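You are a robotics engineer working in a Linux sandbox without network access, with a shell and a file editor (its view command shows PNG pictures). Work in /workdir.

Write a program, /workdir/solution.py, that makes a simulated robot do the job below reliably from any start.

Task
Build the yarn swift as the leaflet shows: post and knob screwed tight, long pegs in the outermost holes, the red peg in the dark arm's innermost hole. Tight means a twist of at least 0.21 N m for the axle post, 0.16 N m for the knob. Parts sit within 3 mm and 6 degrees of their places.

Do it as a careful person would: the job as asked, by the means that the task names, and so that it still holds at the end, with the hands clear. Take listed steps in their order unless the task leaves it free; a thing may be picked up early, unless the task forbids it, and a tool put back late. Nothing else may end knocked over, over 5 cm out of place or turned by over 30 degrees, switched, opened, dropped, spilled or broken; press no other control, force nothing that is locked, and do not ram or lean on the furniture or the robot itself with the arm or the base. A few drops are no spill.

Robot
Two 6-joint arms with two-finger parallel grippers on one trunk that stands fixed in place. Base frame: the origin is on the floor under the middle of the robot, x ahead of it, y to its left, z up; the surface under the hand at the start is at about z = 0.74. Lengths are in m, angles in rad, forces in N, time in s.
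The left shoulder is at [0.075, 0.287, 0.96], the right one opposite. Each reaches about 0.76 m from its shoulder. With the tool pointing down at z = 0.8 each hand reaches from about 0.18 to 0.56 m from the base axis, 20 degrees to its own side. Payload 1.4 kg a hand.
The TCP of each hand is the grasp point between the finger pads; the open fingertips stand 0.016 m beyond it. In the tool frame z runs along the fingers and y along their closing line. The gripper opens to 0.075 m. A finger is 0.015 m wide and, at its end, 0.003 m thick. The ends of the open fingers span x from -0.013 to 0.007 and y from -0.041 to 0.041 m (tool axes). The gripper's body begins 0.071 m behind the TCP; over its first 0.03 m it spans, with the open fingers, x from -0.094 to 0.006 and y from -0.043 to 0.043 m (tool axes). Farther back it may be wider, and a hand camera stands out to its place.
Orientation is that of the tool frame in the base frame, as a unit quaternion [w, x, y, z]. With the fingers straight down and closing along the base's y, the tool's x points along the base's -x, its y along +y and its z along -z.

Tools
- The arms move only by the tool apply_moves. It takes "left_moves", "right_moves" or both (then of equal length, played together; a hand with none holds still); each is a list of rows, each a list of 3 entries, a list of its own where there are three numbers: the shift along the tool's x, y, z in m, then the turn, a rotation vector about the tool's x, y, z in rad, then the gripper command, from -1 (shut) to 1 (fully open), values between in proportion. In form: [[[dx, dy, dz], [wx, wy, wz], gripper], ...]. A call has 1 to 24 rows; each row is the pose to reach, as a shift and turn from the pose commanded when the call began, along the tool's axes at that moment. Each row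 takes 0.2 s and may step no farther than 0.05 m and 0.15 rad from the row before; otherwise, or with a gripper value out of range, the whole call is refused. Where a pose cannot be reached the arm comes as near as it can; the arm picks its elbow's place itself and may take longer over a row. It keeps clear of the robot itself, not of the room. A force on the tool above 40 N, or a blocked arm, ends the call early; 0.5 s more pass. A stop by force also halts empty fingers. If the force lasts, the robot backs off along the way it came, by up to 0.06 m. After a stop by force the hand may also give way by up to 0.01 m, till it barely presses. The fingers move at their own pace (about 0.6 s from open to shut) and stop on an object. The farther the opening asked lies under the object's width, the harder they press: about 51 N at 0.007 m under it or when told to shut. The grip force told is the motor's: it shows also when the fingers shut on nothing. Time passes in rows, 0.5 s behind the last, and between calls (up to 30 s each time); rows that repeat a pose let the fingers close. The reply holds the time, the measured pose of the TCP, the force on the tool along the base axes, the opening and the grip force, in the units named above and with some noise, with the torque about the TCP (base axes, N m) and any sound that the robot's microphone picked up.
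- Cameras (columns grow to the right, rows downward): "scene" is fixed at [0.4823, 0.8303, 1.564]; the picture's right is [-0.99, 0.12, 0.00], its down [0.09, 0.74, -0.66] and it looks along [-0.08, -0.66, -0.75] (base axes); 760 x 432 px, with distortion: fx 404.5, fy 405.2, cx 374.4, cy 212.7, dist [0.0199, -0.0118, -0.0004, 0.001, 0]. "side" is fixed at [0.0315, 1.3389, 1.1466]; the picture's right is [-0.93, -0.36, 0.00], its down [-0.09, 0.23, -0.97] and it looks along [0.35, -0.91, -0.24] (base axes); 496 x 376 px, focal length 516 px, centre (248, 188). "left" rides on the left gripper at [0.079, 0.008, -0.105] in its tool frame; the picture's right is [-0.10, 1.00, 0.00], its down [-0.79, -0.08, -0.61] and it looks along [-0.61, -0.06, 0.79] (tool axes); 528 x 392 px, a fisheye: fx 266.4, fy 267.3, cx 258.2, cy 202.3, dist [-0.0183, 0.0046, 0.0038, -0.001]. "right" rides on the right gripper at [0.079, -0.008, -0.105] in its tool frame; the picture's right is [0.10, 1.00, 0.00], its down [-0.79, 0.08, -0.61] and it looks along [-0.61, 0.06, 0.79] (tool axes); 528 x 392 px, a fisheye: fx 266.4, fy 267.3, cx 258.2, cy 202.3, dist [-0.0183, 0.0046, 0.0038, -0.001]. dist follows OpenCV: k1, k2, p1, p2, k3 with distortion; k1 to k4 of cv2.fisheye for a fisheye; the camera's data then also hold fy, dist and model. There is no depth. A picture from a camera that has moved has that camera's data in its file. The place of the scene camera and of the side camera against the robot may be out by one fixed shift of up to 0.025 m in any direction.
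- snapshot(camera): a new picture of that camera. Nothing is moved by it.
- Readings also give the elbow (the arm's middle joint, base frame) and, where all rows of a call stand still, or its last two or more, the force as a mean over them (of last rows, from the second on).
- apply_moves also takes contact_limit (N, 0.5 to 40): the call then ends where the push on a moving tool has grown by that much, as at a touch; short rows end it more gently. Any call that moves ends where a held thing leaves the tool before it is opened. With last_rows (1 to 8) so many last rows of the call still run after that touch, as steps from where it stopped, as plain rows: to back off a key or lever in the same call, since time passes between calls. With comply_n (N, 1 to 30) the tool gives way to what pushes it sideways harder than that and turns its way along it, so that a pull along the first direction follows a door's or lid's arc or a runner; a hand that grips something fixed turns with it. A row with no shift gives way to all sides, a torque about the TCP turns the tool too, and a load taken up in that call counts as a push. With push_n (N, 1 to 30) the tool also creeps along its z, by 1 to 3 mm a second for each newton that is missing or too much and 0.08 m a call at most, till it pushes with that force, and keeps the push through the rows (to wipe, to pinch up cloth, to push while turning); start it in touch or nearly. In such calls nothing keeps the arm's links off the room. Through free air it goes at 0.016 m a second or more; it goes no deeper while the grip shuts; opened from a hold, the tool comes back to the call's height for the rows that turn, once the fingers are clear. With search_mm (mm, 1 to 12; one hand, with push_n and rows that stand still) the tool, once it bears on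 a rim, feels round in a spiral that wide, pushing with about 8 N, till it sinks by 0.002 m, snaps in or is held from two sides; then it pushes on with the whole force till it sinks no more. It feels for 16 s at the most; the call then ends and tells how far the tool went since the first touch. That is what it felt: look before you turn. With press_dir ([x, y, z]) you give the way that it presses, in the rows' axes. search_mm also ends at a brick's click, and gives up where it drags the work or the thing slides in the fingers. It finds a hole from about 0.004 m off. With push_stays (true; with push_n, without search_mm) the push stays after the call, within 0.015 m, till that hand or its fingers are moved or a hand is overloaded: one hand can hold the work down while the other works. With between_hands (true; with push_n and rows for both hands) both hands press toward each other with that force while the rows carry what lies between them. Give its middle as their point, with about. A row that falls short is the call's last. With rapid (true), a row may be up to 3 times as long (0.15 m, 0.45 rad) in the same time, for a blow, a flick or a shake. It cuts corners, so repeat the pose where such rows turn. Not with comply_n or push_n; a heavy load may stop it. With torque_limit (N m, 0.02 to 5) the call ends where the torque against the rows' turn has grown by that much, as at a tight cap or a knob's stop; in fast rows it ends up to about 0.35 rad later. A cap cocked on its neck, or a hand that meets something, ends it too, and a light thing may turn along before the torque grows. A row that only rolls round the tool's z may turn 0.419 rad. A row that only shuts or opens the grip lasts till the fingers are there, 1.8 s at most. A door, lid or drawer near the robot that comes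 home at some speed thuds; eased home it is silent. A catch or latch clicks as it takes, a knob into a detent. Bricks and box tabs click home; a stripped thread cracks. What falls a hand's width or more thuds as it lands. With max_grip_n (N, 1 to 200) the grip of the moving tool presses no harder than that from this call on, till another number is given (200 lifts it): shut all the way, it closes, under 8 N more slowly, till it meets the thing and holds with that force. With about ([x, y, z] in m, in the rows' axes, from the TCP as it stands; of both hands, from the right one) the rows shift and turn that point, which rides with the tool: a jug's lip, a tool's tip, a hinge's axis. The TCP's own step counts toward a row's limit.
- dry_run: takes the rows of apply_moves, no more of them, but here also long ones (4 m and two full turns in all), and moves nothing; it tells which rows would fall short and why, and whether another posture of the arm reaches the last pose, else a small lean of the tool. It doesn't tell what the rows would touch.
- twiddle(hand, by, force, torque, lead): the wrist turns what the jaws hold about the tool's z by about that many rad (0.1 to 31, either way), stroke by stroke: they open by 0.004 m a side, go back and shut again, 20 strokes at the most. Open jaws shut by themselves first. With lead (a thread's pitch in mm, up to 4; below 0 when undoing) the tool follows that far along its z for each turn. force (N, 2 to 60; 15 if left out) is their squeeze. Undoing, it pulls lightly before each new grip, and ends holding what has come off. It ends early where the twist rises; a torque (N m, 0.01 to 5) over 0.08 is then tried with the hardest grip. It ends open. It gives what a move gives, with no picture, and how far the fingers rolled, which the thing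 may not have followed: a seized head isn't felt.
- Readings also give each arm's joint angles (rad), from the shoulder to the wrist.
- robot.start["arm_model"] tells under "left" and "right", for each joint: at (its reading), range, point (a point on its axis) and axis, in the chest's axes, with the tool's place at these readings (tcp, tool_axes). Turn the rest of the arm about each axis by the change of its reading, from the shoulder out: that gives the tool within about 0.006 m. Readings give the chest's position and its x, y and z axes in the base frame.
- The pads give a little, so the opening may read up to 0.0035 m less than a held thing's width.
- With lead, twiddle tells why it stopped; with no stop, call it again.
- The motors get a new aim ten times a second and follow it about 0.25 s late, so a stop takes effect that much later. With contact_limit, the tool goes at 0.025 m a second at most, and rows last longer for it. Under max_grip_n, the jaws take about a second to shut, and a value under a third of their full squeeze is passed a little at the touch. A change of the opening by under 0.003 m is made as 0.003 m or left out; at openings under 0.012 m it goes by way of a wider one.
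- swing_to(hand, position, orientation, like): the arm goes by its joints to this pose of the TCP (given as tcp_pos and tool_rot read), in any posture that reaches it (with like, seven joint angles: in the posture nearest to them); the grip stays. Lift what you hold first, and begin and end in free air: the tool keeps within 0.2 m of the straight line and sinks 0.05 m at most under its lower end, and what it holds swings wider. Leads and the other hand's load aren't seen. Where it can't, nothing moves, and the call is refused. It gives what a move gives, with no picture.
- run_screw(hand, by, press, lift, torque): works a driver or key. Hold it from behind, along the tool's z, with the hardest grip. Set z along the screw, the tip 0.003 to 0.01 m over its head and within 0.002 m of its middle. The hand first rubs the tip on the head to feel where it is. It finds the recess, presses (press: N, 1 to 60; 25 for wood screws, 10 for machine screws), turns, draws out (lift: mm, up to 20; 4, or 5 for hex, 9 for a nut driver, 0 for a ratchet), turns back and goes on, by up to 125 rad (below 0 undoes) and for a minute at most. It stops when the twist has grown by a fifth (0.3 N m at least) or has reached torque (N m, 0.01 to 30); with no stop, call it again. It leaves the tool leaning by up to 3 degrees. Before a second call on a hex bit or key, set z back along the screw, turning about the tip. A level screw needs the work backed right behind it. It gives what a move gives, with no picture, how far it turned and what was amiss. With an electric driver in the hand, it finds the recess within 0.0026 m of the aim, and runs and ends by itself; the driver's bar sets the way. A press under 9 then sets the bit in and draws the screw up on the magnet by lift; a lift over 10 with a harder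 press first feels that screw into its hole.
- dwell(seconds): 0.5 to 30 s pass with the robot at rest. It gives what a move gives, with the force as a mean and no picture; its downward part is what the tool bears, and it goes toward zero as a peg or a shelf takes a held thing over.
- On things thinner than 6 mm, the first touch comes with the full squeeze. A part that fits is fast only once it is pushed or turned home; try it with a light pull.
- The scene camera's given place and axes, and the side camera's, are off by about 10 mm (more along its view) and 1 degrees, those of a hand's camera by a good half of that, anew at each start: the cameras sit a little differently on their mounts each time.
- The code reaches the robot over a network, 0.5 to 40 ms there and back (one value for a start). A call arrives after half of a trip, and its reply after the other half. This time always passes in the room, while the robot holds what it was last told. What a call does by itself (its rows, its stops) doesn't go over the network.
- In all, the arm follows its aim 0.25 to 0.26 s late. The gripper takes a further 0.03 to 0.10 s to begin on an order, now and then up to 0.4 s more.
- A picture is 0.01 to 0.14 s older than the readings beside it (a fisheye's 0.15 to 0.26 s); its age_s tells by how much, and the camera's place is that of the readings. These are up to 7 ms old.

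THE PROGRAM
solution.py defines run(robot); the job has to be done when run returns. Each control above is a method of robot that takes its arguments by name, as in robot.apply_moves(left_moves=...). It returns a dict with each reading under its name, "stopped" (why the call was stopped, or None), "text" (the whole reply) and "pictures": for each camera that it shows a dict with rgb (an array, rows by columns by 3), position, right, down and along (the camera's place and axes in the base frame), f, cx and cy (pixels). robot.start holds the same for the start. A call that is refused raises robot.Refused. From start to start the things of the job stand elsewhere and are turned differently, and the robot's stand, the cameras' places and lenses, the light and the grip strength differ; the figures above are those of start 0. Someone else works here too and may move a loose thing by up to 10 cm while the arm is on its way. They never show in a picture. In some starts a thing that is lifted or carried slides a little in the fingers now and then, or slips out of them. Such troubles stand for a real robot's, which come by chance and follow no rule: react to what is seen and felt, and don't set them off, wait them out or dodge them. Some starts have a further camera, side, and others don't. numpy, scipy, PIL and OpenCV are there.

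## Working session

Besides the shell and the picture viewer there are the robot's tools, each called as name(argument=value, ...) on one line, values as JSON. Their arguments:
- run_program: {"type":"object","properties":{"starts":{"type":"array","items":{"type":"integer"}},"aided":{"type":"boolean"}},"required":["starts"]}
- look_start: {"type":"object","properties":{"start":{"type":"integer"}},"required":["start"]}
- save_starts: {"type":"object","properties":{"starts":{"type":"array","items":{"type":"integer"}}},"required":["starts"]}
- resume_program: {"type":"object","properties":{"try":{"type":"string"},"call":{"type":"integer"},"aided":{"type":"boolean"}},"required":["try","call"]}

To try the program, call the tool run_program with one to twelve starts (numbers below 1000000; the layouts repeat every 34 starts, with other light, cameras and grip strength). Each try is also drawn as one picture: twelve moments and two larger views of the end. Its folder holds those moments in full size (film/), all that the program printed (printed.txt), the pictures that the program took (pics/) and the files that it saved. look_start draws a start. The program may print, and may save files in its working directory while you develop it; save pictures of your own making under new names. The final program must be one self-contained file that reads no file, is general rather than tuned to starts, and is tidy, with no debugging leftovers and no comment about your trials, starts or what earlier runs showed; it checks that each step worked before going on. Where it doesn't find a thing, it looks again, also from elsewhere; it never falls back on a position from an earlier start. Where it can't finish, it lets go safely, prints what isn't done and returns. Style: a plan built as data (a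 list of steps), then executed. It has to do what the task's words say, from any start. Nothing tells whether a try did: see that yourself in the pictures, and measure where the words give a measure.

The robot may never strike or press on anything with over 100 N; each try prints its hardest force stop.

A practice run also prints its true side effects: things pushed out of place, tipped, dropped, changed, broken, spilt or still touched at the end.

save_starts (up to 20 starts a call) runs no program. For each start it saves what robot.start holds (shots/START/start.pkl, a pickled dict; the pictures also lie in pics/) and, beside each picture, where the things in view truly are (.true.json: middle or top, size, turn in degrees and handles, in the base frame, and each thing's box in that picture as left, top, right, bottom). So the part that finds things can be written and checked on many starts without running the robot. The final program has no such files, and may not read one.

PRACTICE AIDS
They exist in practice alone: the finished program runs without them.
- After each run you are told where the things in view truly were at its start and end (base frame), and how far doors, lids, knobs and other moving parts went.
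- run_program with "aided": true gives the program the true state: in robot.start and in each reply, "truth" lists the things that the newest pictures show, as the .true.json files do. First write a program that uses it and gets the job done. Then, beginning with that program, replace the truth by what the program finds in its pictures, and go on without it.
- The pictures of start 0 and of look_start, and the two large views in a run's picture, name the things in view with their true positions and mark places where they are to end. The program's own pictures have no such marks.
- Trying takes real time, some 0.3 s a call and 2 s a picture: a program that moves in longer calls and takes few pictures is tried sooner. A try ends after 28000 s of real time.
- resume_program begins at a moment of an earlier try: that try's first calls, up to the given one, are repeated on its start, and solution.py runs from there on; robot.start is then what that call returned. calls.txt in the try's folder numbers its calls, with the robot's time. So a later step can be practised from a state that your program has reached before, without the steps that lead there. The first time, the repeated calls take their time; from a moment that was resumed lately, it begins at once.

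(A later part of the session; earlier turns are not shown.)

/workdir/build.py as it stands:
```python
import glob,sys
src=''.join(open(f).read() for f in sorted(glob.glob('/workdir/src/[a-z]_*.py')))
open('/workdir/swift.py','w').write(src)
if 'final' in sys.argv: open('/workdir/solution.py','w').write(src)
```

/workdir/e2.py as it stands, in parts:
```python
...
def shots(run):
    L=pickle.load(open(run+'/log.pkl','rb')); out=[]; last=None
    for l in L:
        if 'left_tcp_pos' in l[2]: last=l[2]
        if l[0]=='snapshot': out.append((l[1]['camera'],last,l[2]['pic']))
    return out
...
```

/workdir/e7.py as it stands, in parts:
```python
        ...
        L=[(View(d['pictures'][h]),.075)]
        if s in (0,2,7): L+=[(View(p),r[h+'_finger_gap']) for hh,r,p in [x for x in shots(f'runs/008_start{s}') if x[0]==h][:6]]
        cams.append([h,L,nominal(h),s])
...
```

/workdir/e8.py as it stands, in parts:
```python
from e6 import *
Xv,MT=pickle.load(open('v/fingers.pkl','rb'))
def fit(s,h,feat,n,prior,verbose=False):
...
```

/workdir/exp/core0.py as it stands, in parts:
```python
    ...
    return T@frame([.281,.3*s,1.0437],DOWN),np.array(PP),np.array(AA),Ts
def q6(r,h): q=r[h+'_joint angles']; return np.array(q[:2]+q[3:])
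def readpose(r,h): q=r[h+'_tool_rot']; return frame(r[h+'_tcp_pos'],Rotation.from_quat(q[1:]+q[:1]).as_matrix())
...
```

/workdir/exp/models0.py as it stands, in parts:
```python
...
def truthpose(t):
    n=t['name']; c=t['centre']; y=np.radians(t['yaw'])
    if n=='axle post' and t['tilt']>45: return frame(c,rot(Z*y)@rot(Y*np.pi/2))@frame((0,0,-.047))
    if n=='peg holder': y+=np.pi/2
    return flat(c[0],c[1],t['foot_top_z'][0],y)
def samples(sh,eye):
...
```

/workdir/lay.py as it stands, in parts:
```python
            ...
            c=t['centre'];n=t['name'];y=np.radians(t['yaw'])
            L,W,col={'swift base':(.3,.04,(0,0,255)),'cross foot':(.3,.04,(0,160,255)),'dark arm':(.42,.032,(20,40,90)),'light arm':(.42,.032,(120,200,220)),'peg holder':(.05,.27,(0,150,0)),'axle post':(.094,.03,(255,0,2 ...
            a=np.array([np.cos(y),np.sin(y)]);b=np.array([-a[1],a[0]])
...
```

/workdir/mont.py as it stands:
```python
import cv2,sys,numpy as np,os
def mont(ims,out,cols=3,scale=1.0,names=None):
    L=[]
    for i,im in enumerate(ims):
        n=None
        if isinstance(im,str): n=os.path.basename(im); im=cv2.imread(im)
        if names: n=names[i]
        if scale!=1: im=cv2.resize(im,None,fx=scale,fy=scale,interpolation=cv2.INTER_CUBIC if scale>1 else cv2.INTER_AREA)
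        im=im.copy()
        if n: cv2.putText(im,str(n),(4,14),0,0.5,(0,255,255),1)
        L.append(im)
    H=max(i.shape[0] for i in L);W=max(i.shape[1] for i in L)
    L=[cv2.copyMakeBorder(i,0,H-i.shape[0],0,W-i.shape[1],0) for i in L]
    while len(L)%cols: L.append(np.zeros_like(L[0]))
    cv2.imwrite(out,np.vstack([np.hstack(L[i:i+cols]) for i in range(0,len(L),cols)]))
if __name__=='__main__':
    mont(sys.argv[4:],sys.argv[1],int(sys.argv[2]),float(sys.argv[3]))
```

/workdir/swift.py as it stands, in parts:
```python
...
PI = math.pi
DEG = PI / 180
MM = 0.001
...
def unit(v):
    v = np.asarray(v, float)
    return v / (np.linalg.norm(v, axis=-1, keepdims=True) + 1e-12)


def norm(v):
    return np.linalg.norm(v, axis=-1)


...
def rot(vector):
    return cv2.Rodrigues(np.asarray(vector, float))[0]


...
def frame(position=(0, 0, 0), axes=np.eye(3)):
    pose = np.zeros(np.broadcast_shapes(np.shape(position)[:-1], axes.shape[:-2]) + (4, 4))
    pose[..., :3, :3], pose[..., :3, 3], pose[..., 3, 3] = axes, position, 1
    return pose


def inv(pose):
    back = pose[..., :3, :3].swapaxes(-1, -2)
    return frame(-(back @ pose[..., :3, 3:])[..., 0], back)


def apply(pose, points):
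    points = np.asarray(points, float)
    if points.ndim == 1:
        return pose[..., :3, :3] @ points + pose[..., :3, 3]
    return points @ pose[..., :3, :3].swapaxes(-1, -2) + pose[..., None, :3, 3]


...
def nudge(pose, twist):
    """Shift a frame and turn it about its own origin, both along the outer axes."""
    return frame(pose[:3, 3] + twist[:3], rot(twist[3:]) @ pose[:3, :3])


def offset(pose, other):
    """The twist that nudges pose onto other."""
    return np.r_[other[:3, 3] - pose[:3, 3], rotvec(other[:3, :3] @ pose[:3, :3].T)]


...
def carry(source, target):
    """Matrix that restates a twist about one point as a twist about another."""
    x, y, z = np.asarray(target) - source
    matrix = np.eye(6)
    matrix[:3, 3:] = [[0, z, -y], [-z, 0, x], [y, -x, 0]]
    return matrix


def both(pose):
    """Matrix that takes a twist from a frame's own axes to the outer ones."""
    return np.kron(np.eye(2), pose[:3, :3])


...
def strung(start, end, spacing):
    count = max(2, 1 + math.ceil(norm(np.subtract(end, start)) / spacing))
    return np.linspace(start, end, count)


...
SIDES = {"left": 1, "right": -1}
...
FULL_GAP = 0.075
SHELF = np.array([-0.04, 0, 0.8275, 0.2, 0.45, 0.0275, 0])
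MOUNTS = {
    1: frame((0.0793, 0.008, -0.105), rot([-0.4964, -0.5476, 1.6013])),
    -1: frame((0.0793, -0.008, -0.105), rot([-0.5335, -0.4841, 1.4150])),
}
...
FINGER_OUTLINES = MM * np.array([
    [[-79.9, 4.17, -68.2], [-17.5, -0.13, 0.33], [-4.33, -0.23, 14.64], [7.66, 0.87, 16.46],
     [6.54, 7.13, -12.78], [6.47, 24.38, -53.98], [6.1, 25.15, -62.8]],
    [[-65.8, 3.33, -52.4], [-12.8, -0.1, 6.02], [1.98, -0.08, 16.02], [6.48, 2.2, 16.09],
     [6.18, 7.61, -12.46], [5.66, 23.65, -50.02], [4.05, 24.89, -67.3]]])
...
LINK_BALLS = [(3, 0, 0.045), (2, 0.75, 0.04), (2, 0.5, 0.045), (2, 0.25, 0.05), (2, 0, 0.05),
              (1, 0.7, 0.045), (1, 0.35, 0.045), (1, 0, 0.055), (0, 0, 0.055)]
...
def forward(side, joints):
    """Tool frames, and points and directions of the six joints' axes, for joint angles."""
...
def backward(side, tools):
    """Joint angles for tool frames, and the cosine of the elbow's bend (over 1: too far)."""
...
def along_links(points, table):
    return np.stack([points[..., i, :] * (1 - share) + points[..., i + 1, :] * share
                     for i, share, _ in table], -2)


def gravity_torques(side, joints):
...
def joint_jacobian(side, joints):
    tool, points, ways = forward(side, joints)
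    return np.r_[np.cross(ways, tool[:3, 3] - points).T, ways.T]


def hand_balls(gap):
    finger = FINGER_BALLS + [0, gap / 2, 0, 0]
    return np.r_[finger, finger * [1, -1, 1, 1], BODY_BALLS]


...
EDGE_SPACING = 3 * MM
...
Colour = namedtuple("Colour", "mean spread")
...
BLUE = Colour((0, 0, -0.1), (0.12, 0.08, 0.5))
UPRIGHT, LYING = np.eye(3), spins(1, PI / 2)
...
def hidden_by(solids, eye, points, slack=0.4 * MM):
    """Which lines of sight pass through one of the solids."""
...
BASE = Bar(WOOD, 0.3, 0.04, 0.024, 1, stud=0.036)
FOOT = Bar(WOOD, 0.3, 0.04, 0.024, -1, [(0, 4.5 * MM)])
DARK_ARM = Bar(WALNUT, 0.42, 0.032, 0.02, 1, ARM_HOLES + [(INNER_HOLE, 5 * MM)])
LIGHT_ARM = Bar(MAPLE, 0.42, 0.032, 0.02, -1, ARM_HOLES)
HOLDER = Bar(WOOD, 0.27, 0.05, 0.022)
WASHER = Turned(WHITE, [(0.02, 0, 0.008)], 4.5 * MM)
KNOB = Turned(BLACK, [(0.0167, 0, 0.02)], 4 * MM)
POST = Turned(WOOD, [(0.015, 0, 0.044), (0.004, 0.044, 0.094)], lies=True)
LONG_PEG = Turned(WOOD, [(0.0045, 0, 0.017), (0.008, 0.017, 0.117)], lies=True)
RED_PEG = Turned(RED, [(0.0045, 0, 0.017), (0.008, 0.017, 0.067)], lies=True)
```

View /workdir/v/leaf.png

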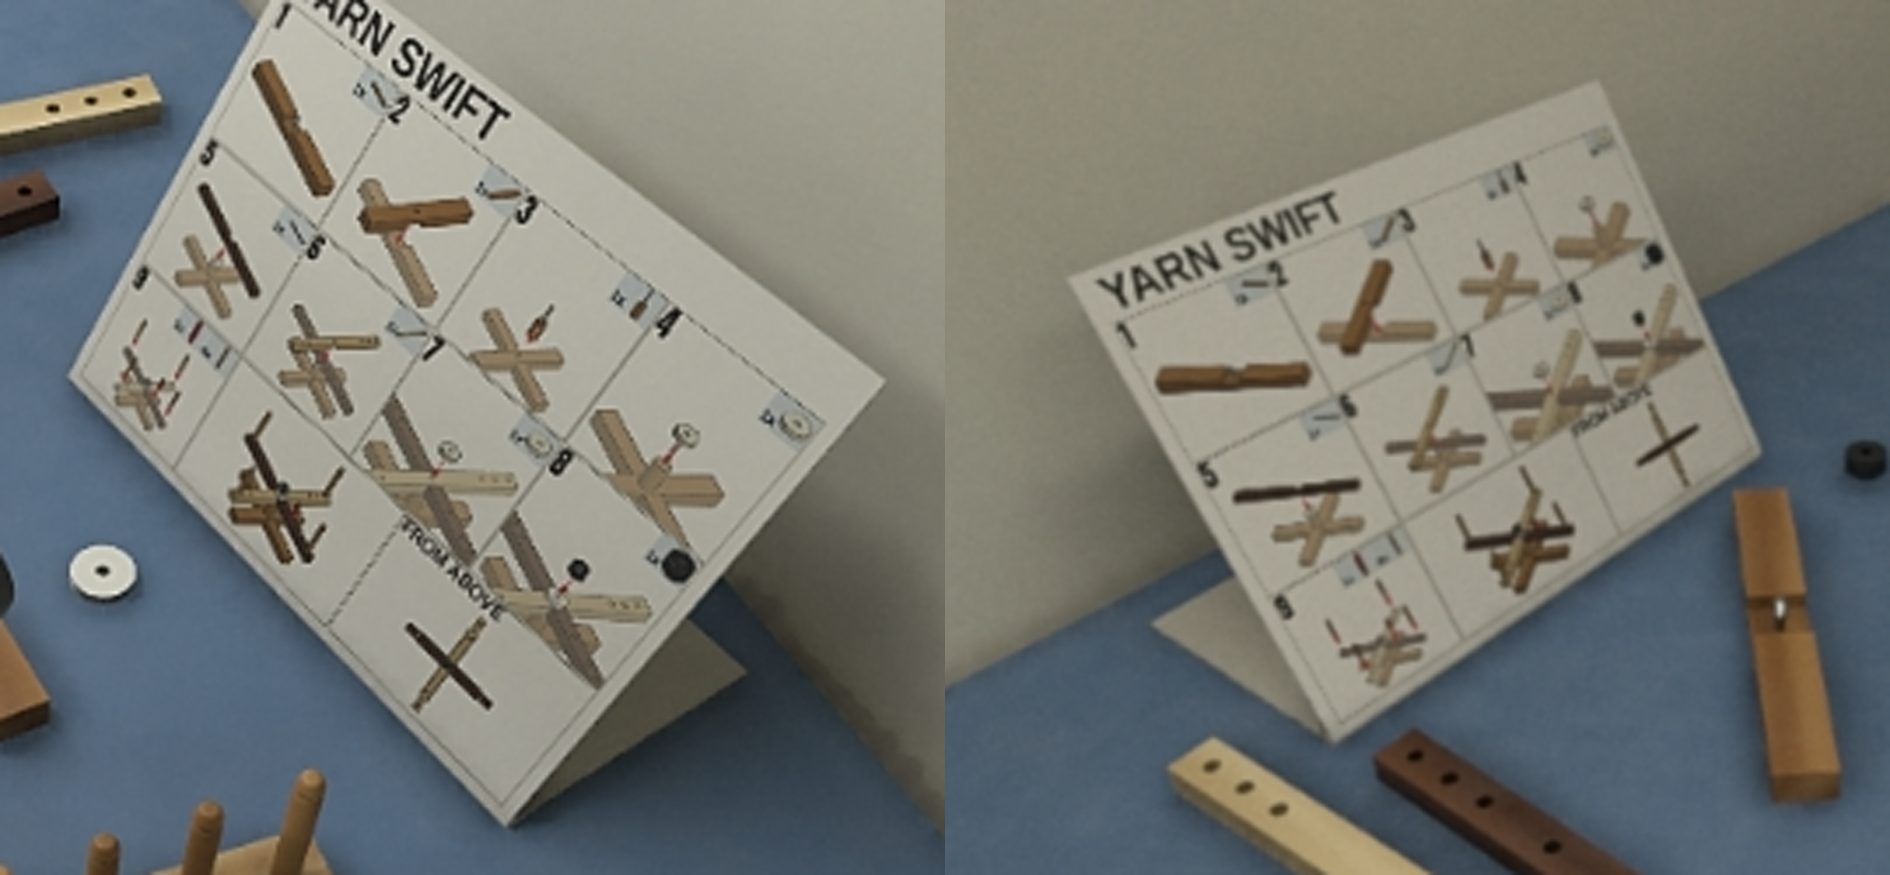

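```bash
cd /workdir && cat > src/d_view.py <<'E'


# ---------------------------------------------------------------- pictures

Match = namedtuple("Match", "rows shifts found weights reach outline points pixels")


def sample(image, pixels, beyond=None):
    pixels = pixels.astype(np.float32)
    border = cv2.BORDER_REPLICATE if beyond is None else cv2.BORDER_CONSTANT
    return cv2.remap(image, pixels[..., 0], pixels[..., 1], cv2.INTER_LINEAR,
                     borderMode=border, borderValue=beyond or 0)


def tones_of(image):
    red, green, blue = np.log(image + 6.0).transpose(2, 0, 1)
    return np.dstack([blue - red, green - red, (red + green + blue) / 3]).astype(np.float32)


def table_tone(picture):
    tones = tones_of(cv2.blur(picture["rgb"], (5, 5))).reshape(-1, 3)
    tones = tones[tones[:, 2] > 3.6]
    return np.median(tones[tones[:, 0] > np.percentile(tones[:, 0], 97) - 0.15], 0)


class Fingers:
    """The fingers' outline, which tells how the camera sits on the hand."""
    colour = Colour((-0.39, -0.19, -0.85), (0.16, 0.1, 0.45))

    def __init__(self, side, gap):
        self.signs = (-side, side)
        self.outlines = [(outline + gap / 2 * Y) * [1, sign, 1]
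                         for outline, sign in zip(FINGER_OUTLINES, self.signs)]

    def seen_from(self, eye):
        found = []
        for outline, sign in zip(self.outlines, self.signs):
            for start, end in zip(outline[:5], outline[1:6]):
                points = strung(start, end, EDGE_SPACING)[1:-1]
                points = points[points[:, 2] > -0.045]
                ways = unit(end - start) + 0 * points
                found.append((points, ways, sign * np.cross(ways, eye - points),
                              np.ones(len(points), bool)))
        return [np.concatenate(column) for column in zip(*found)]


class View:
    """A picture from the fisheye on a hand, with the robot's own body masked out."""

    def __init__(self, picture, arm, other_arm):
        self.arm, self.joints = arm, arm.joints
        self.image = cv2.GaussianBlur(picture["rgb"].astype(np.float32), (0, 0), 0.6)
        self.tones = tones_of(self.image) - arm.table_tone
        self.focal = np.array([picture["f"], picture["fy"]])
        self.centre = np.array([picture["cx"], picture["cy"]])
        self.lens = np.r_[np.asarray(picture["dist"])[3::-1], 1]
        self.fingers = Fingers(arm.side, arm.gap)
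        self.robot_balls = np.r_[other_arm.balls(), arm.balls()[-4:]]
        self.maps = {}
        self.mask_robot()

    def project(self, points):
        """Pixels of points given in the camera's frame."""
        radius = norm(points[..., :2]) + 1e-12
        angle = np.minimum(np.arctan2(radius, points[..., 2]), 1.5)
        scale = angle * np.polyval(self.lens, angle ** 2) / radius
        return points[..., :2] * scale[..., None] * self.focal + self.centre

    def mask_robot(self):
        height, width = self.image.shape[:2]
        clear = np.zeros((height, width), np.uint8)
        cv2.circle(clear, self.centre.astype(int).tolist(), 262, 1, -1)
        clear[:3] = clear[:, :3] = clear[:, -3:] = clear[-3:] = 0
        from_tool = inv(self.arm.camera.local)
        feet = []
        for outline in self.fingers.outlines:
            points = np.concatenate([np.linspace(a, b, 6) for a, b in zip(outline, outline[1:])])
            pixels = self.project(apply(from_tool, points)).round().astype(np.int32)
            cv2.fillPoly(clear, [pixels], 0)
            cv2.polylines(clear, [pixels], True, 0, 7)
            feet.append(pixels[[0, -1]])
        (left, top), right = np.min(feet, (0, 1)), np.max(feet, (0, 1))[0]
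        clear[top - 4:, left - 12:right + 12] = 0
        clear[top + 30:] = 0
        centres = apply(inv(self.arm.camera.pose), self.robot_balls[:, :3])
        sizes = self.focal[0] * 1.3 * (self.robot_balls[:, 3] + 0.006) / norm(centres)
        for pixel, size in zip(self.project(centres), sizes):
            cv2.circle(clear, pixel.astype(int).tolist(), int(size), 0, -1)
        self.clear = clear.astype(np.float32)

    def likeness(self, colour):
        if colour not in self.maps:
            away = (self.tones - np.float32(colour.mean)) / np.float32(colour.spread)
            self.maps[colour] = 1 / (1 + ((away ** 2).sum(2) / 4) ** 3)
        return self.maps[colour]

    def match(self, shape, pose, screens, spread, limit):
        """Looks for a shape's edges across their expected places.

        spread is the covariance of the pose against the camera and limit the widest search in
        pixels. The rows of the result tell how far each edge shifts for a twist of the shape.
        """
        camera = self.arm.camera.pose
        to_camera = inv(camera) @ pose
        points, ways, outward, outline = shape.seen_from(inv(to_camera)[:3, 3])
        pixels = self.project(apply(to_camera, points))
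        kept = sample(self.clear, pixels[None], 0)[0] > (-1 if shape is self.fingers else 0.9)
        for solids, to_screen in screens:
            if kept.any():
                kept[kept] = ~hidden_by(solids, apply(to_screen, camera[:3, 3]),
                                        apply(to_screen @ pose, points[kept]))
        if kept.sum() < 6:
            return None
        points, ways, outward, outline, pixels = (
            column[kept] for column in (points, ways, outward, outline, pixels))
        slopes = (self.project(apply(to_camera, points)[:, None] + 1e-5 * camera[:3, :3])
                  - pixels[:, None]) / 1e-5
        tangents, outs = (np.einsum("ij,ijk->ik", v @ pose[:3, :3].T, slopes) for v in (ways, outward))
        normals = unit(tangents[:, ::-1] * [-1, 1])
        normals *= np.where((normals * outs).sum(1) < 0, -1, 1)[:, None]
        pulls = np.einsum("ijk,ik->ij", slopes, normals)
        rows = np.c_[pulls, np.cross(points @ pose[:3, :3].T, pulls)]
        reach = np.minimum(limit, 1.7 + 3 * np.sqrt(np.abs((rows @ spread * rows).sum(1))))
        shifts, found = self.edges_near(pixels, normals, reach, outline, shape.colour)
        weights = np.minimum(1, norm(tangents) * EDGE_SPACING / 3) * (outline | (reach < 4.5))
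        return Match(rows, shifts, found, weights, reach, outline, points, pixels)

    def edges_near(self, pixels, normals, reach, outline, colour):
        """Signed distances along the normals to the best edge, and whether there is one."""
        step = 0.5 if reach.max() < 8 else 1.0
        places = step * np.arange(-math.ceil(reach.max() / step) - 4, math.ceil(reach.max() / step) + 5)
        across = pixels[:, None] + places[:, None] * normals[:, None]
        profile = sample(self.image, across)
        slope = norm(profile[:, 4:-2] - profile[:, 2:-4])
        inside = (sample(self.likeness(colour), across) + 1 - sample(self.likeness(BLUE), across)) / 2
        leaves = 0.1 + np.maximum(0, inside[:, :-8] - inside[:, 8:])
        places, middle = places[4:-4], slope[:, 1:-1]
        peaks = (middle >= slope[:, :-2]) & (middle >= slope[:, 2:]) & (middle > 7)
        peaks &= np.abs(places) <= reach[:, None]
        score = peaks * np.sqrt(middle) * np.exp(-0.6 * (places / reach[:, None]) ** 2)
        best = (score * np.where(outline[:, None], leaves, 1)).argmax(1)
        before, at, after = (slope[np.arange(len(best)), best + i] for i in range(3))
        fine = np.clip((before - after) / np.minimum(before - 2 * at + after, -1e-6), -1, 1)
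        return places[best] + fine * step / 2, peaks.any(1)
E
cat > src/e_world.py <<'E'


# ---------------------------------------------------------------- what is believed to be where

def spread(shift, turn):
    """Six standard deviations from those of the shift in mm and the turn in degrees."""
    return np.r_[np.broadcast_to(shift, 3) * MM, np.broadcast_to(turn, 3) * DEG]


ANYWHERE = spread(30, 20)
ON_TABLE = spread((np.inf, np.inf, 0.1), (0.05, 0.05, np.inf))
# What all edges of a part in one picture may be off by together.
PICTURE_BIAS = np.diag(spread(0.15, 0.06) ** 2)


class Arm:
    """An arm's readings, and the errors that lie between them and its true pose."""
    # Rows: stand (shift, turn); then by joint: zero, give under torque, backlash, passing slack.
    USUAL = np.array([spread(0, (0, -0.75, 0)), np.zeros(6), DEG * np.array([0, 0.06, 0.05, 0.4, 0.7, 0]),
                      DEG * np.array([-0.11, -0.03, -0.03, 0, 0, 0]), np.zeros(6)])
    DOUBT = np.array([spread(10, 0.35), spread(6, 2.8), DEG * np.array([0, 0.03, 0.04, 0.3, 0.4, 0]),
                      spread(0.8, 0.04), spread(1.2, 0.13)])

    def __init__(self, name):
        self.name, self.side = name, SIDES[name]
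        self.state = self.USUAL.copy()
        self.joints, self.drift = None, np.zeros(6)
        self.gap, self.table_tone, self.camera = FULL_GAP, None, None

    def correct(self, step):
        self.state = self.state + step.reshape(5, 6)

    def stand(self):
        pivot = frame((0.06, 0.3 * self.side, 0.9))
        return nudge(pivot, self.state[0]) @ inv(pivot)

    def true_joints(self, joints):
        _, zero, give, backlash, slack = self.state
        return joints + zero + give * gravity_torques(self.side, joints) + backlash * self.drift + slack

    def tool_at(self, joints):
        return self.stand() @ forward(self.side, self.true_joints(joints))[0]

    def joints_for(self, tools):
        """Joint readings that put the true tool at these frames, and the stretch it takes."""
        joints, stretch = backward(self.side, inv(self.stand()) @ tools)
        return 2 * joints - self.true_joints(joints), stretch

    @property
    def pose(self):
        return self.tool_at(self.joints)

    def jacobian(self, size):
        by_joint = joint_jacobian(self.side, self.true_joints(self.joints))
        matrix = np.zeros((6, size))
        matrix[:, self.span] = np.hstack([
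            carry((0.06, 0.3 * self.side, 0.9), self.pose[:3, 3]), by_joint,
            by_joint * gravity_torques(self.side, self.joints), by_joint * self.drift, by_joint])
        return matrix

    def balls(self, joints=None, gap=None):
        """Balls that fill the hand and then the links, for one posture or many."""
        joints = self.joints if joints is None else joints
        tools, points, _ = forward(self.side, self.true_joints(joints))
        hand = hand_balls(self.gap if gap is None else gap)
        centres = np.concatenate([apply(tools, hand[:, :3]), along_links(points, LINK_BALLS)], -2)
        radii = np.r_[hand[:, 3], [radius for _, _, radius in LINK_BALLS]]
        return np.concatenate([apply(self.stand(), centres), 0 * centres[..., :1] + radii[:, None]], -1)


class Body:
    """A part or a camera. Its state is its pose in its parent: an arm, a part or the room."""

    def __init__(self, name, shape=None, parent=None, local=None):
        self.name, self.shape, self.parent, self.state = name, shape, parent, local

    @property
    def local(self):
        return self.state

    @property
    def pose(self):
        return self.parent.pose @ self.state if self.parent else self.state

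    @property
    def root(self):
        return self.parent.root if isinstance(self.parent, Body) else self

    def correct(self, step):
        if self.state is not None:
            self.state = nudge(self.state, step)

    def jacobian(self, size):
        matrix = np.zeros((6, size))
        matrix[:, self.span] = np.eye(6)
        if self.parent is None:
            return matrix
        outer = self.parent.pose
        return both(outer) @ matrix + carry(outer[:3, 3], apply(outer, self.state[:3, 3])) @ self.parent.jacobian(size)


class World:
    """A Kalman filter over both arms, their cameras and all parts."""

    def __init__(self, shapes):
        self.arms = {name: Arm(name) for name in SIDES}
        self.parts = {name: Body(name, shape) for name, shape in shapes.items()}
        self.members, self.cov = [], np.zeros((0, 0))
        for arm in self.arms.values():
            arm.camera = Body("camera", parent=arm, local=MOUNTS[arm.side])
            self.enrol(arm, Arm.DOUBT.ravel())
            self.enrol(arm.camera, spread((4, 4, 5.5), 0.4))
        for part in self.parts.values():
            self.enrol(part, ANYWHERE)

    def enrol(self, member, doubt):
        member.span = slice(len(self.cov), len(self.cov) + len(doubt))
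        self.members.append(member)
        self.cov = linalg.block_diag(self.cov, np.diag(doubt ** 2))

    def known(self):
        return [part for part in self.parts.values() if part.root.state is not None]

    def other(self, arm):
        return next(other for other in self.arms.values() if other is not arm)

    def held_by(self, arm):
        return next((part for part in self.parts.values() if part.parent is arm), None)

    def remember(self):
        return self.cov.copy(), [member.state for member in self.members]

    def recall(self, memory):
        self.cov = memory[0].copy()
        for member, state in zip(self.members, memory[1]):
            member.state = state

    def correct(self, step):
        for member in self.members:
            member.correct(step[member.span])

    def move_arm(self, arm, joints):
        """Takes new joint readings; the slack seen at the old ones fades with the way gone."""
        change = joints - (joints if arm.joints is None else arm.joints)
        arm.joints, arm.drift = joints, np.clip(arm.drift + change / 0.003, -1, 1)
        kept = np.exp(-np.abs(change) / 0.15 - norm(change) / 1.5 - 0.01)
        slack = np.arange(arm.span.stop - 6, arm.span.stop)
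        arm.state = arm.state * np.r_[np.ones((4, 6)), [kept]]
        self.cov[slack] *= kept[:, None]
        self.cov[:, slack] *= kept
        self.cov[slack, slack] += Arm.DOUBT[4] ** 2 * (1 - kept ** 2)

    def put(self, part, parent, local, doubt):
        """Forgets what was known of a part and starts from a new guess."""
        part.parent, part.state = parent, local
        self.cov[part.span] = self.cov[:, part.span] = 0
        self.loosen(part, doubt)

    def loosen(self, part, doubt):
        self.cov[part.span, part.span] += np.diag(doubt ** 2)

    def attach(self, part, parent):
        """Lets a part ride on another parent from where it is now."""
        size, pose = len(self.cov), part.pose
        change, rows = np.eye(size), part.jacobian(size)
        if parent is not None:
            rows = both(parent.pose).T @ (rows - carry(parent.pose[:3, 3], pose[:3, 3]) @ parent.jacobian(size))
            pose = inv(parent.pose) @ pose
        change[part.span] = rows
        part.parent, part.state, self.cov = parent, pose, change @ self.cov @ change.T

    def pin(self, part, local, doubt):
        """Takes it as measured that a part has this pose in its parent, where doubt is finite."""
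        used = np.isfinite(doubt)
        index = np.arange(part.span.start, part.span.stop)[used]
        gain = self.cov[:, index] @ np.linalg.inv(self.cov[np.ix_(index, index)] + np.diag(doubt[used] ** 2))
        self.correct(gain @ offset(part.local, local)[used])
        self.cov = self.cov - gain @ self.cov[index]

    def against(self, part, other):
        """Jacobian of a part's twist against another member, in the room's axes."""
        size = len(self.cov)
        return part.jacobian(size) - carry(other.pose[:3, 3], part.pose[:3, 3]) @ other.jacobian(size)

    def matches(self, view, targets, limit):
        screens = [([SHELF], frame())] + [(part.shape.solids, inv(part.pose)) for part in self.known()]
        found = {}
        for target in targets:
            link = self.against(target, view.arm.camera)
            shape, hiding = (view.fingers, []) if target is view.arm else (target.shape, screens)
            match = view.match(shape, target.pose, hiding, link @ self.cov @ link.T, limit)
            if match:
                found[target] = match, link
        return found

    def fit(self, view, targets):
        """Corrects the belief by the targets' edges, searching ever closer to them."""
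        total, limit, final = np.zeros(len(self.cov)), 32.0, None
        for _ in range(9):
            found = self.matches(view, targets, limit)
            if not found:
                break
            links = np.vstack([link for _, link in found.values()])
            shared, start = self.cov @ links.T, total
            for _ in range(3):
                terms = [self.weigh(match, link @ (total - start)) for match, link in found.values()]
                weight = linalg.block_diag(*[term[0] for term in terms])
                blend = np.linalg.inv(np.eye(len(links)) + weight @ links @ shared)
                total = shared @ blend @ (np.concatenate([term[1] for term in terms]) + weight @ links @ total)
            self.correct(total - start)
            final = shared @ blend @ weight @ shared.T
            if limit <= 2:
                break
            limit = max(2.0, 0.62 * max(match.reach.max() for match, _ in found.values()))
        if final is not None:
            self.cov = self.cov - (final + final.T) / 2

    @staticmethod
    def weigh(match, twist):
        """Information in a match about the twist, and its pull, with outliers toned down."""
        misses = match.shifts - match.rows @ twist
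        scale = np.maximum(0.8, match.reach / 2.5)
        weights = match.weights * match.found / (1 + (misses / scale) ** 2) ** 2 / scale ** 2
        information = match.rows.T @ (match.rows * weights[:, None])
        soften = np.linalg.inv(np.eye(6) + information @ PICTURE_BIAS)
        return soften @ information, soften @ match.rows.T @ (weights * misses)

    def support(self, view, targets):
        """For the targets in view: the share of their outline that is there, and its length."""
        shares = {}
        for target, (match, _) in self.matches(view, targets, 2.0).items():
            hit = match.found & (np.abs(match.shifts) < 1.2)
            ways = unit(match.rows[:, :3]) * np.sqrt(match.weights * match.outline)[:, None]
            weakest = linalg.eigvalsh(ways[hit].T @ ways[hit] + 1.5 * np.eye(3), ways.T @ ways + 1.5 * np.eye(3))[0]
            length = (ways ** 2).sum()
            shares[target] = min((ways[hit] ** 2).sum() / (length + 1e-9), 1.3 * weakest), length
        return shares
E
cat > dev.py <<'E'
import sys; sys.path.insert(0,'/workdir')
import swift as S
from swift import *
import json,glob,pickle,time
from mont import mont
np.set_printoptions(precision=3,suppress=True,linewidth=220)
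def things(s):
    th={}
    for f in glob.glob(f'/workdir/shots/{s%34}/pics/*.true.json'):
        for t in json.load(open(f))['things']: th[(t['name'],tuple(t['centre']))]=t
    return list(th.values())
NAMES={'swift base':'base','cross foot':'foot','dark arm':'dark arm','light arm':'light arm','peg holder':'holder','knob':'knob','axle post':'post','short peg':'red peg'}
SHAPES={'base':BASE,'foot':FOOT,'dark arm':DARK_ARM,'light arm':LIGHT_ARM,'holder':HOLDER,'knob':KNOB,'post':POST,'red peg':RED_PEG,'washer 1':WASHER,'washer 2':WASHER,**{f'long peg {i}':LONG_PEG for i in (1,2,3,4)}}
def truthposes(th):
    out={}; k={'glide washer':0,'long peg':0}
    for t in sorted(th,key=lambda t:t['centre'][0]):
        n=t['name']; c=t['centre']; y=np.radians(t['yaw'])
        if n in k: k[n]+=1; name=n.replace('glide ','')+f' {k[n]}'
        elif n in NAMES: name=NAMES[n]
        else: continue
        if n=='axle post' and t['tilt']>45: T=frame(c,rot(Z*y)@LYING)@frame((0,0,-.047))
        else: T=frame((c[0],c[1],t['foot_top_z'][0]),rot(Z*(y+(PI/2 if n=='peg holder' else 0))))
        out[name]=T
    return out
def shots(run):
    L=pickle.load(open(run+'/log.pkl','rb')); out=[]; last=None
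    for l in L:
        if 'left_tcp_pos' in l[2]: last=l[2]
        if l[0]=='snapshot': out.append((l[1]['camera'],last,l[2]['pic']))
    return out
def q6(r,h): return np.delete(r[h+'_joint angles'],2)
def draw(w,v,k=2,targets=None,mask=True):
    im=np.clip(v.image*(0.6+0.4*v.clear[...,None] if mask else 1),0,255).astype(np.uint8)
    im=cv2.resize(im[...,::-1],None,fx=k,fy=k,interpolation=cv2.INTER_CUBIC)
    for t,(m,_) in w.matches(v,targets or w.known(),2.0).items():
        for p,ok in zip(m.pixels,m.found&(np.abs(m.shifts)<1.2)): cv2.circle(im,tuple(np.round(((p+.5)*k-.5)*16).astype(int).tolist()),10,(0,255,0) if ok else (0,0,255),-1,cv2.LINE_AA,4)
    return im
E
cat > t1.py <<'E'
from dev import *
s=int(sys.argv[1]); SH=shots(f'runs/008_start{s}'); TP=truthposes(things(s)); MT=pickle.load(open('v/fingers.pkl','rb'))[1]
w=World(SHAPES); rng=np.random.default_rng(0)
for n,T in TP.items(): w.put(w.parts[n],None,nudge(T,spread((3,3,0),(0,0,1))*rng.normal(size=6)),spread((4,4,.1),(.05,.05,2)))
ims=[]; E=[]; t0=time.time()
for i,(h,r,p) in enumerate(SH):
    for a in w.arms.values(): w.move_arm(a,q6(r,a.name)); a.gap=r[a.name+'_finger_gap']
    a=w.arms[h]
    if a.table_tone is None: a.table_tone=table_tone(p)
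    v=View(p,a,w.other(a)); C0=a.pose
    if np.sqrt(w.cov[a.camera.span,a.camera.span][0,0])>.0007: w.fit(v,[a]); v.mask_robot()
    w.fit(v,w.known()); sup=w.support(v,w.known()); e=offset(C0,a.pose); E.append(e)
    if i%78<8 or i%20==0: print(i,h,(e*([1000]*3+[57.3]*3)).round(1),(table_tone(p)-a.table_tone).round(2),' '.join(f'{k.name[:2]}{x:.1f}/{l:.0f}' for k,(x,l) in sup.items()))
    if i in (0,8,30,100): ims.append(draw(w,v,targets=w.known()+[a]))
print((time.time()-t0)/len(SH),'rms',np.median(np.abs(E),0)*1.48*([1000]*3+[57.3]*3))
for a in w.arms.values(): print(a.state*57.3, offset(MT[s,a.name],a.camera.local)*1000)
for n,T in TP.items(): print(n,(offset(T,w.parts[n].pose)*([1000]*3+[57.3]*3)).round(1))
mont(ims,'v/a.png',2,.9)
E
python3 build.py && python3 t1.py 0
```

```text
0 left [ 5.5  3.   0.7  1.   1.  -1.1] [0. 0. 0.] ba0.7/166 fo1.0/130 da0.9/89 li1.0/95 ho1.0/74 kn0.7/28 po0.5/3 re1.0/12 lo1.0/25 lo1.0/32 lo1.0/20 lo1.0/6
1 left [-0.3  0.2 -0.1 -0.   0.   0. ] [-0.   -0.    0.07] ba0.7/170 fo1.0/130 da1.0/54 li0.9/118 ho1.0/79 kn0.7/28 po0.5/3 re1.0/12 lo1.0/24 lo1.0/32 lo1.0/22 lo1.0/9
2 left [-0.1  0.1 -0.  -0.   0.   0. ] [ 0. -0.  0.] ba0.7/157 fo1.0/130 da1.0/70 li0.9/145 ho1.0/79 kn0.7/28 po0.5/4 re1.0/12 lo1.0/24 lo1.0/32 lo1.0/27 lo1.0/13
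3 left [-0.1  0.2 -0.1 -0.   0.  -0. ] [ 0.    0.   -0.07] ba0.7/119 fo1.0/130 da1.0/86 li0.9/152 ho1.0/79 kn0.7/28 po0.7/4 re1.0/12 lo1.0/24 lo1.0/32 lo1.0/30 lo1.0/16
4 left [ 0.1 -0.2 -0.  -0.   0.  -0. ] [ 0.    0.   -0.05] ba0.8/89 fo1.0/130 da0.7/122 li0.9/152 ho1.0/79 kn0.7/28 po0.5/4 re1.0/12 wa0.5/7 lo1.0/24 lo1.0/32 lo1.0/30 lo1.0/17
5 left [-0.  0. -0.  0.  0.  0.] [-0.   -0.   -0.02] ba0.7/165 fo1.0/130 da0.9/88 li1.0/94 ho1.0/74 kn0.7/28 po0.5/4 re1.0/12 lo1.0/24 lo1.0/32 lo1.0/18 lo1.0/5
6 left [ 0.   0.1  0.4  0.1  0.1 -0.1] [-0.   -0.   -0.04] ba0.6/147 da0.7/155 li0.9/75 kn0.7/32 wa0.8/23
7 left [-0.4 -1.2 -1.8 -0.5  0.1  0.4] [ 0.01  0.   -0.13] ba1.0/132 da0.8/124 li0.6/173 wa0.9/21
20 left [ 0.4  0.2  0.5  0.  -0.1  0. ] [0.01 0.01 0.02] ba1.0/137 da0.8/183 li1.0/120 ho1.0/21 wa0.9/19 lo1.0/29
40 left [ 0.8 -0.9  0.2 -0.2 -0.2 -0. ] [-0.  -0.  -0.1] ba1.0/194 fo1.0/9 da1.0/75 kn0.7/37 wa1.0/38
60 left [ 0.4 -0.   0.1 -0.  -0.1  0. ] [ 0.   -0.   -0.01] ba0.7/148 fo1.0/136 da1.0/83 li0.9/155 ho1.0/29 po0.7/28 re1.0/15 wa0.8/12 lo1.0/3
78 right [ 0.9  3.2 -3.1  1.4 -4.7  1.3] [0. 0. 0.] ba1.0/63 fo1.0/85 da1.0/60 li1.0/19 ho1.0/47 kn0.7/18 po0.7/65 re0.8/27 wa0.8/30 wa0.9/10 lo1.0/27 lo0.9/8
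79 right [ 0.1  0.3  0.   0.1 -0.  -0.1] [ 0.    0.   -0.03] ba1.0/63 fo1.0/85 da1.0/60 li1.0/19 ho1.0/43 kn0.7/18 po0.7/65 re1.0/7 wa0.9/30 wa0.9/14
80 right [ 0.  0.  0.  0.  0. -0.] [ 0.    0.   -0.09] ba1.0/63 fo1.0/85 da1.0/60 li1.0/19 ho1.0/27 kn0.7/18 po0.6/53 wa0.8/30 wa0.9/14
81 right [ 0.1 -0.1 -0.1  0.   0.  -0. ] [0.   0.   0.02] ba1.0/63 fo1.0/86 da1.0/60 li1.0/19 ho1.0/24 kn0.7/18 po0.8/28 re1.0/7 wa0.9/30 wa0.9/14
82 right [ 0.  -0.1 -0.   0.   0.  -0. ] [ 0.    0.   -0.03] ba1.0/63 fo1.0/86 da1.0/60 li1.0/19 ho1.0/43 kn0.7/18 po0.5/46 re0.8/25 wa0.9/30 wa0.9/14
83 right [ 0.3  0.1  0.2 -0.  -0.1 -0. ] [0.   0.   0.02] ba1.0/62 fo1.0/85 da0.9/59 li1.0/18 ho1.0/47 kn0.7/18 po0.7/65 re0.8/27 wa0.9/30 wa0.9/11 lo1.0/26 lo0.9/8
84 right [ 0.6 -0.9 -0.2 -0.2  0.   0. ] [0.   0.   0.05] fo1.0/39 ho1.0/55 po0.7/67 re0.7/26 wa0.7/29 wa0.9/16 lo1.0/5
85 right [-1.7 -0.  -1.  -0.1  0.4 -0.1] [ 0.   -0.    0.02] fo1.0/35 ho0.7/91 kn0.3/2 po0.5/78 re0.7/30 wa0.8/5 lo0.8/49 lo0.6/34 lo0.6/31 lo0.9/27
100 right [-0.5  0.2  0.  -0.1  0.   0.1] [0.   0.   0.04] ba1.0/125 fo0.7/105 da1.0/96 li1.0/91 ho1.0/97 kn0.8/27 po0.5/53 re0.7/33 wa0.9/5 lo0.6/58 lo0.6/56 lo1.0/21
120 right [-0.5 -0.5 -0.6 -0.   0.1  0. ] [-0.01 -0.01  0.08] ba1.0/68 fo0.7/85 da0.9/36 li1.0/31 ho0.7/122 kn0.7/20 re0.5/18 wa0.8/5 lo0.7/43 lo0.7/55 lo0.9/40
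140 right [ 0.3 -0.6  0.1 -0.1 -0.  -0. ] [0.01 0.   0.09] ho1.0/78 po0.6/11 re0.9/26 wa0.8/10 lo1.0/10 lo1.0/41
0.33296059950804097 rms [0.383 0.308 0.272 0.063 0.095 0.079]
[[ 0.559  0.001 -0.101  0.01  -0.833 -0.11 ]
 [ 0.123  0.222 -0.067  1.576  1.232 -0.352]
 [ 0.     0.051  0.055  0.638  0.883  0.   ]
 [-0.137 -0.104 -0.05  -0.023 -0.04  -0.023]
 [ 0.001  0.016  0.     0.     0.005  0.   ]] [ 0.36   0.222 -0.758  2.429 -2.18  -0.148]
[[-0.924  0.151  0.017 -0.079 -0.713 -0.308]
 [-0.303 -0.036 -0.176 -3.905 -1.524 -2.253]
 [ 0.     0.064  0.027  0.413  0.823  0.   ]
 [-0.096 -0.076 -0.048 -0.06  -0.047 -0.055]
 [-0.044 -0.001 -0.014 -0.165  0.033  0.141]] [ 0.485  0.061 -1.034  1.6   -3.157 -1.575]
foot [ 0.2  2.3 -0.1 -0.   0.1 -0.2]
knob [ 1.2  1.9 -0.   0.   0.   0.1]
washer 1 [-0.8  1.   0.  -0.  -0.  -0.3]
base [ 1.5  1.5 -0.1 -0.2 -0.  -0.1]
post [ 1.2  0.4 -0.3 -0.   0.  -1.3]
red peg [-0.1  0.6  0.2  0.   0.   0.4]
long peg 1 [ 0.6  1.   0.1 -0.   0.   1.5]
light arm [1.2 2.1 0.2 0.1 0.1 0.1]
dark arm [ 1.1  1.9  0.  -0.   0.  -0. ]
long peg 2 [ 0.3  0.2 -0.  -0.   0.  -0.7]
holder [-0.1  0.2  0.  -0.1 -0.1  0.2]
long peg 3 [ 0.8  0.5  0.  -0.   0.   0.7]
washer 2 [ 1.9  1.4 -0.1 -0.  -0.   0.9]
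long peg 4 [ 0.3  0.8  0.1 -0.  -0.  -1.1]
```

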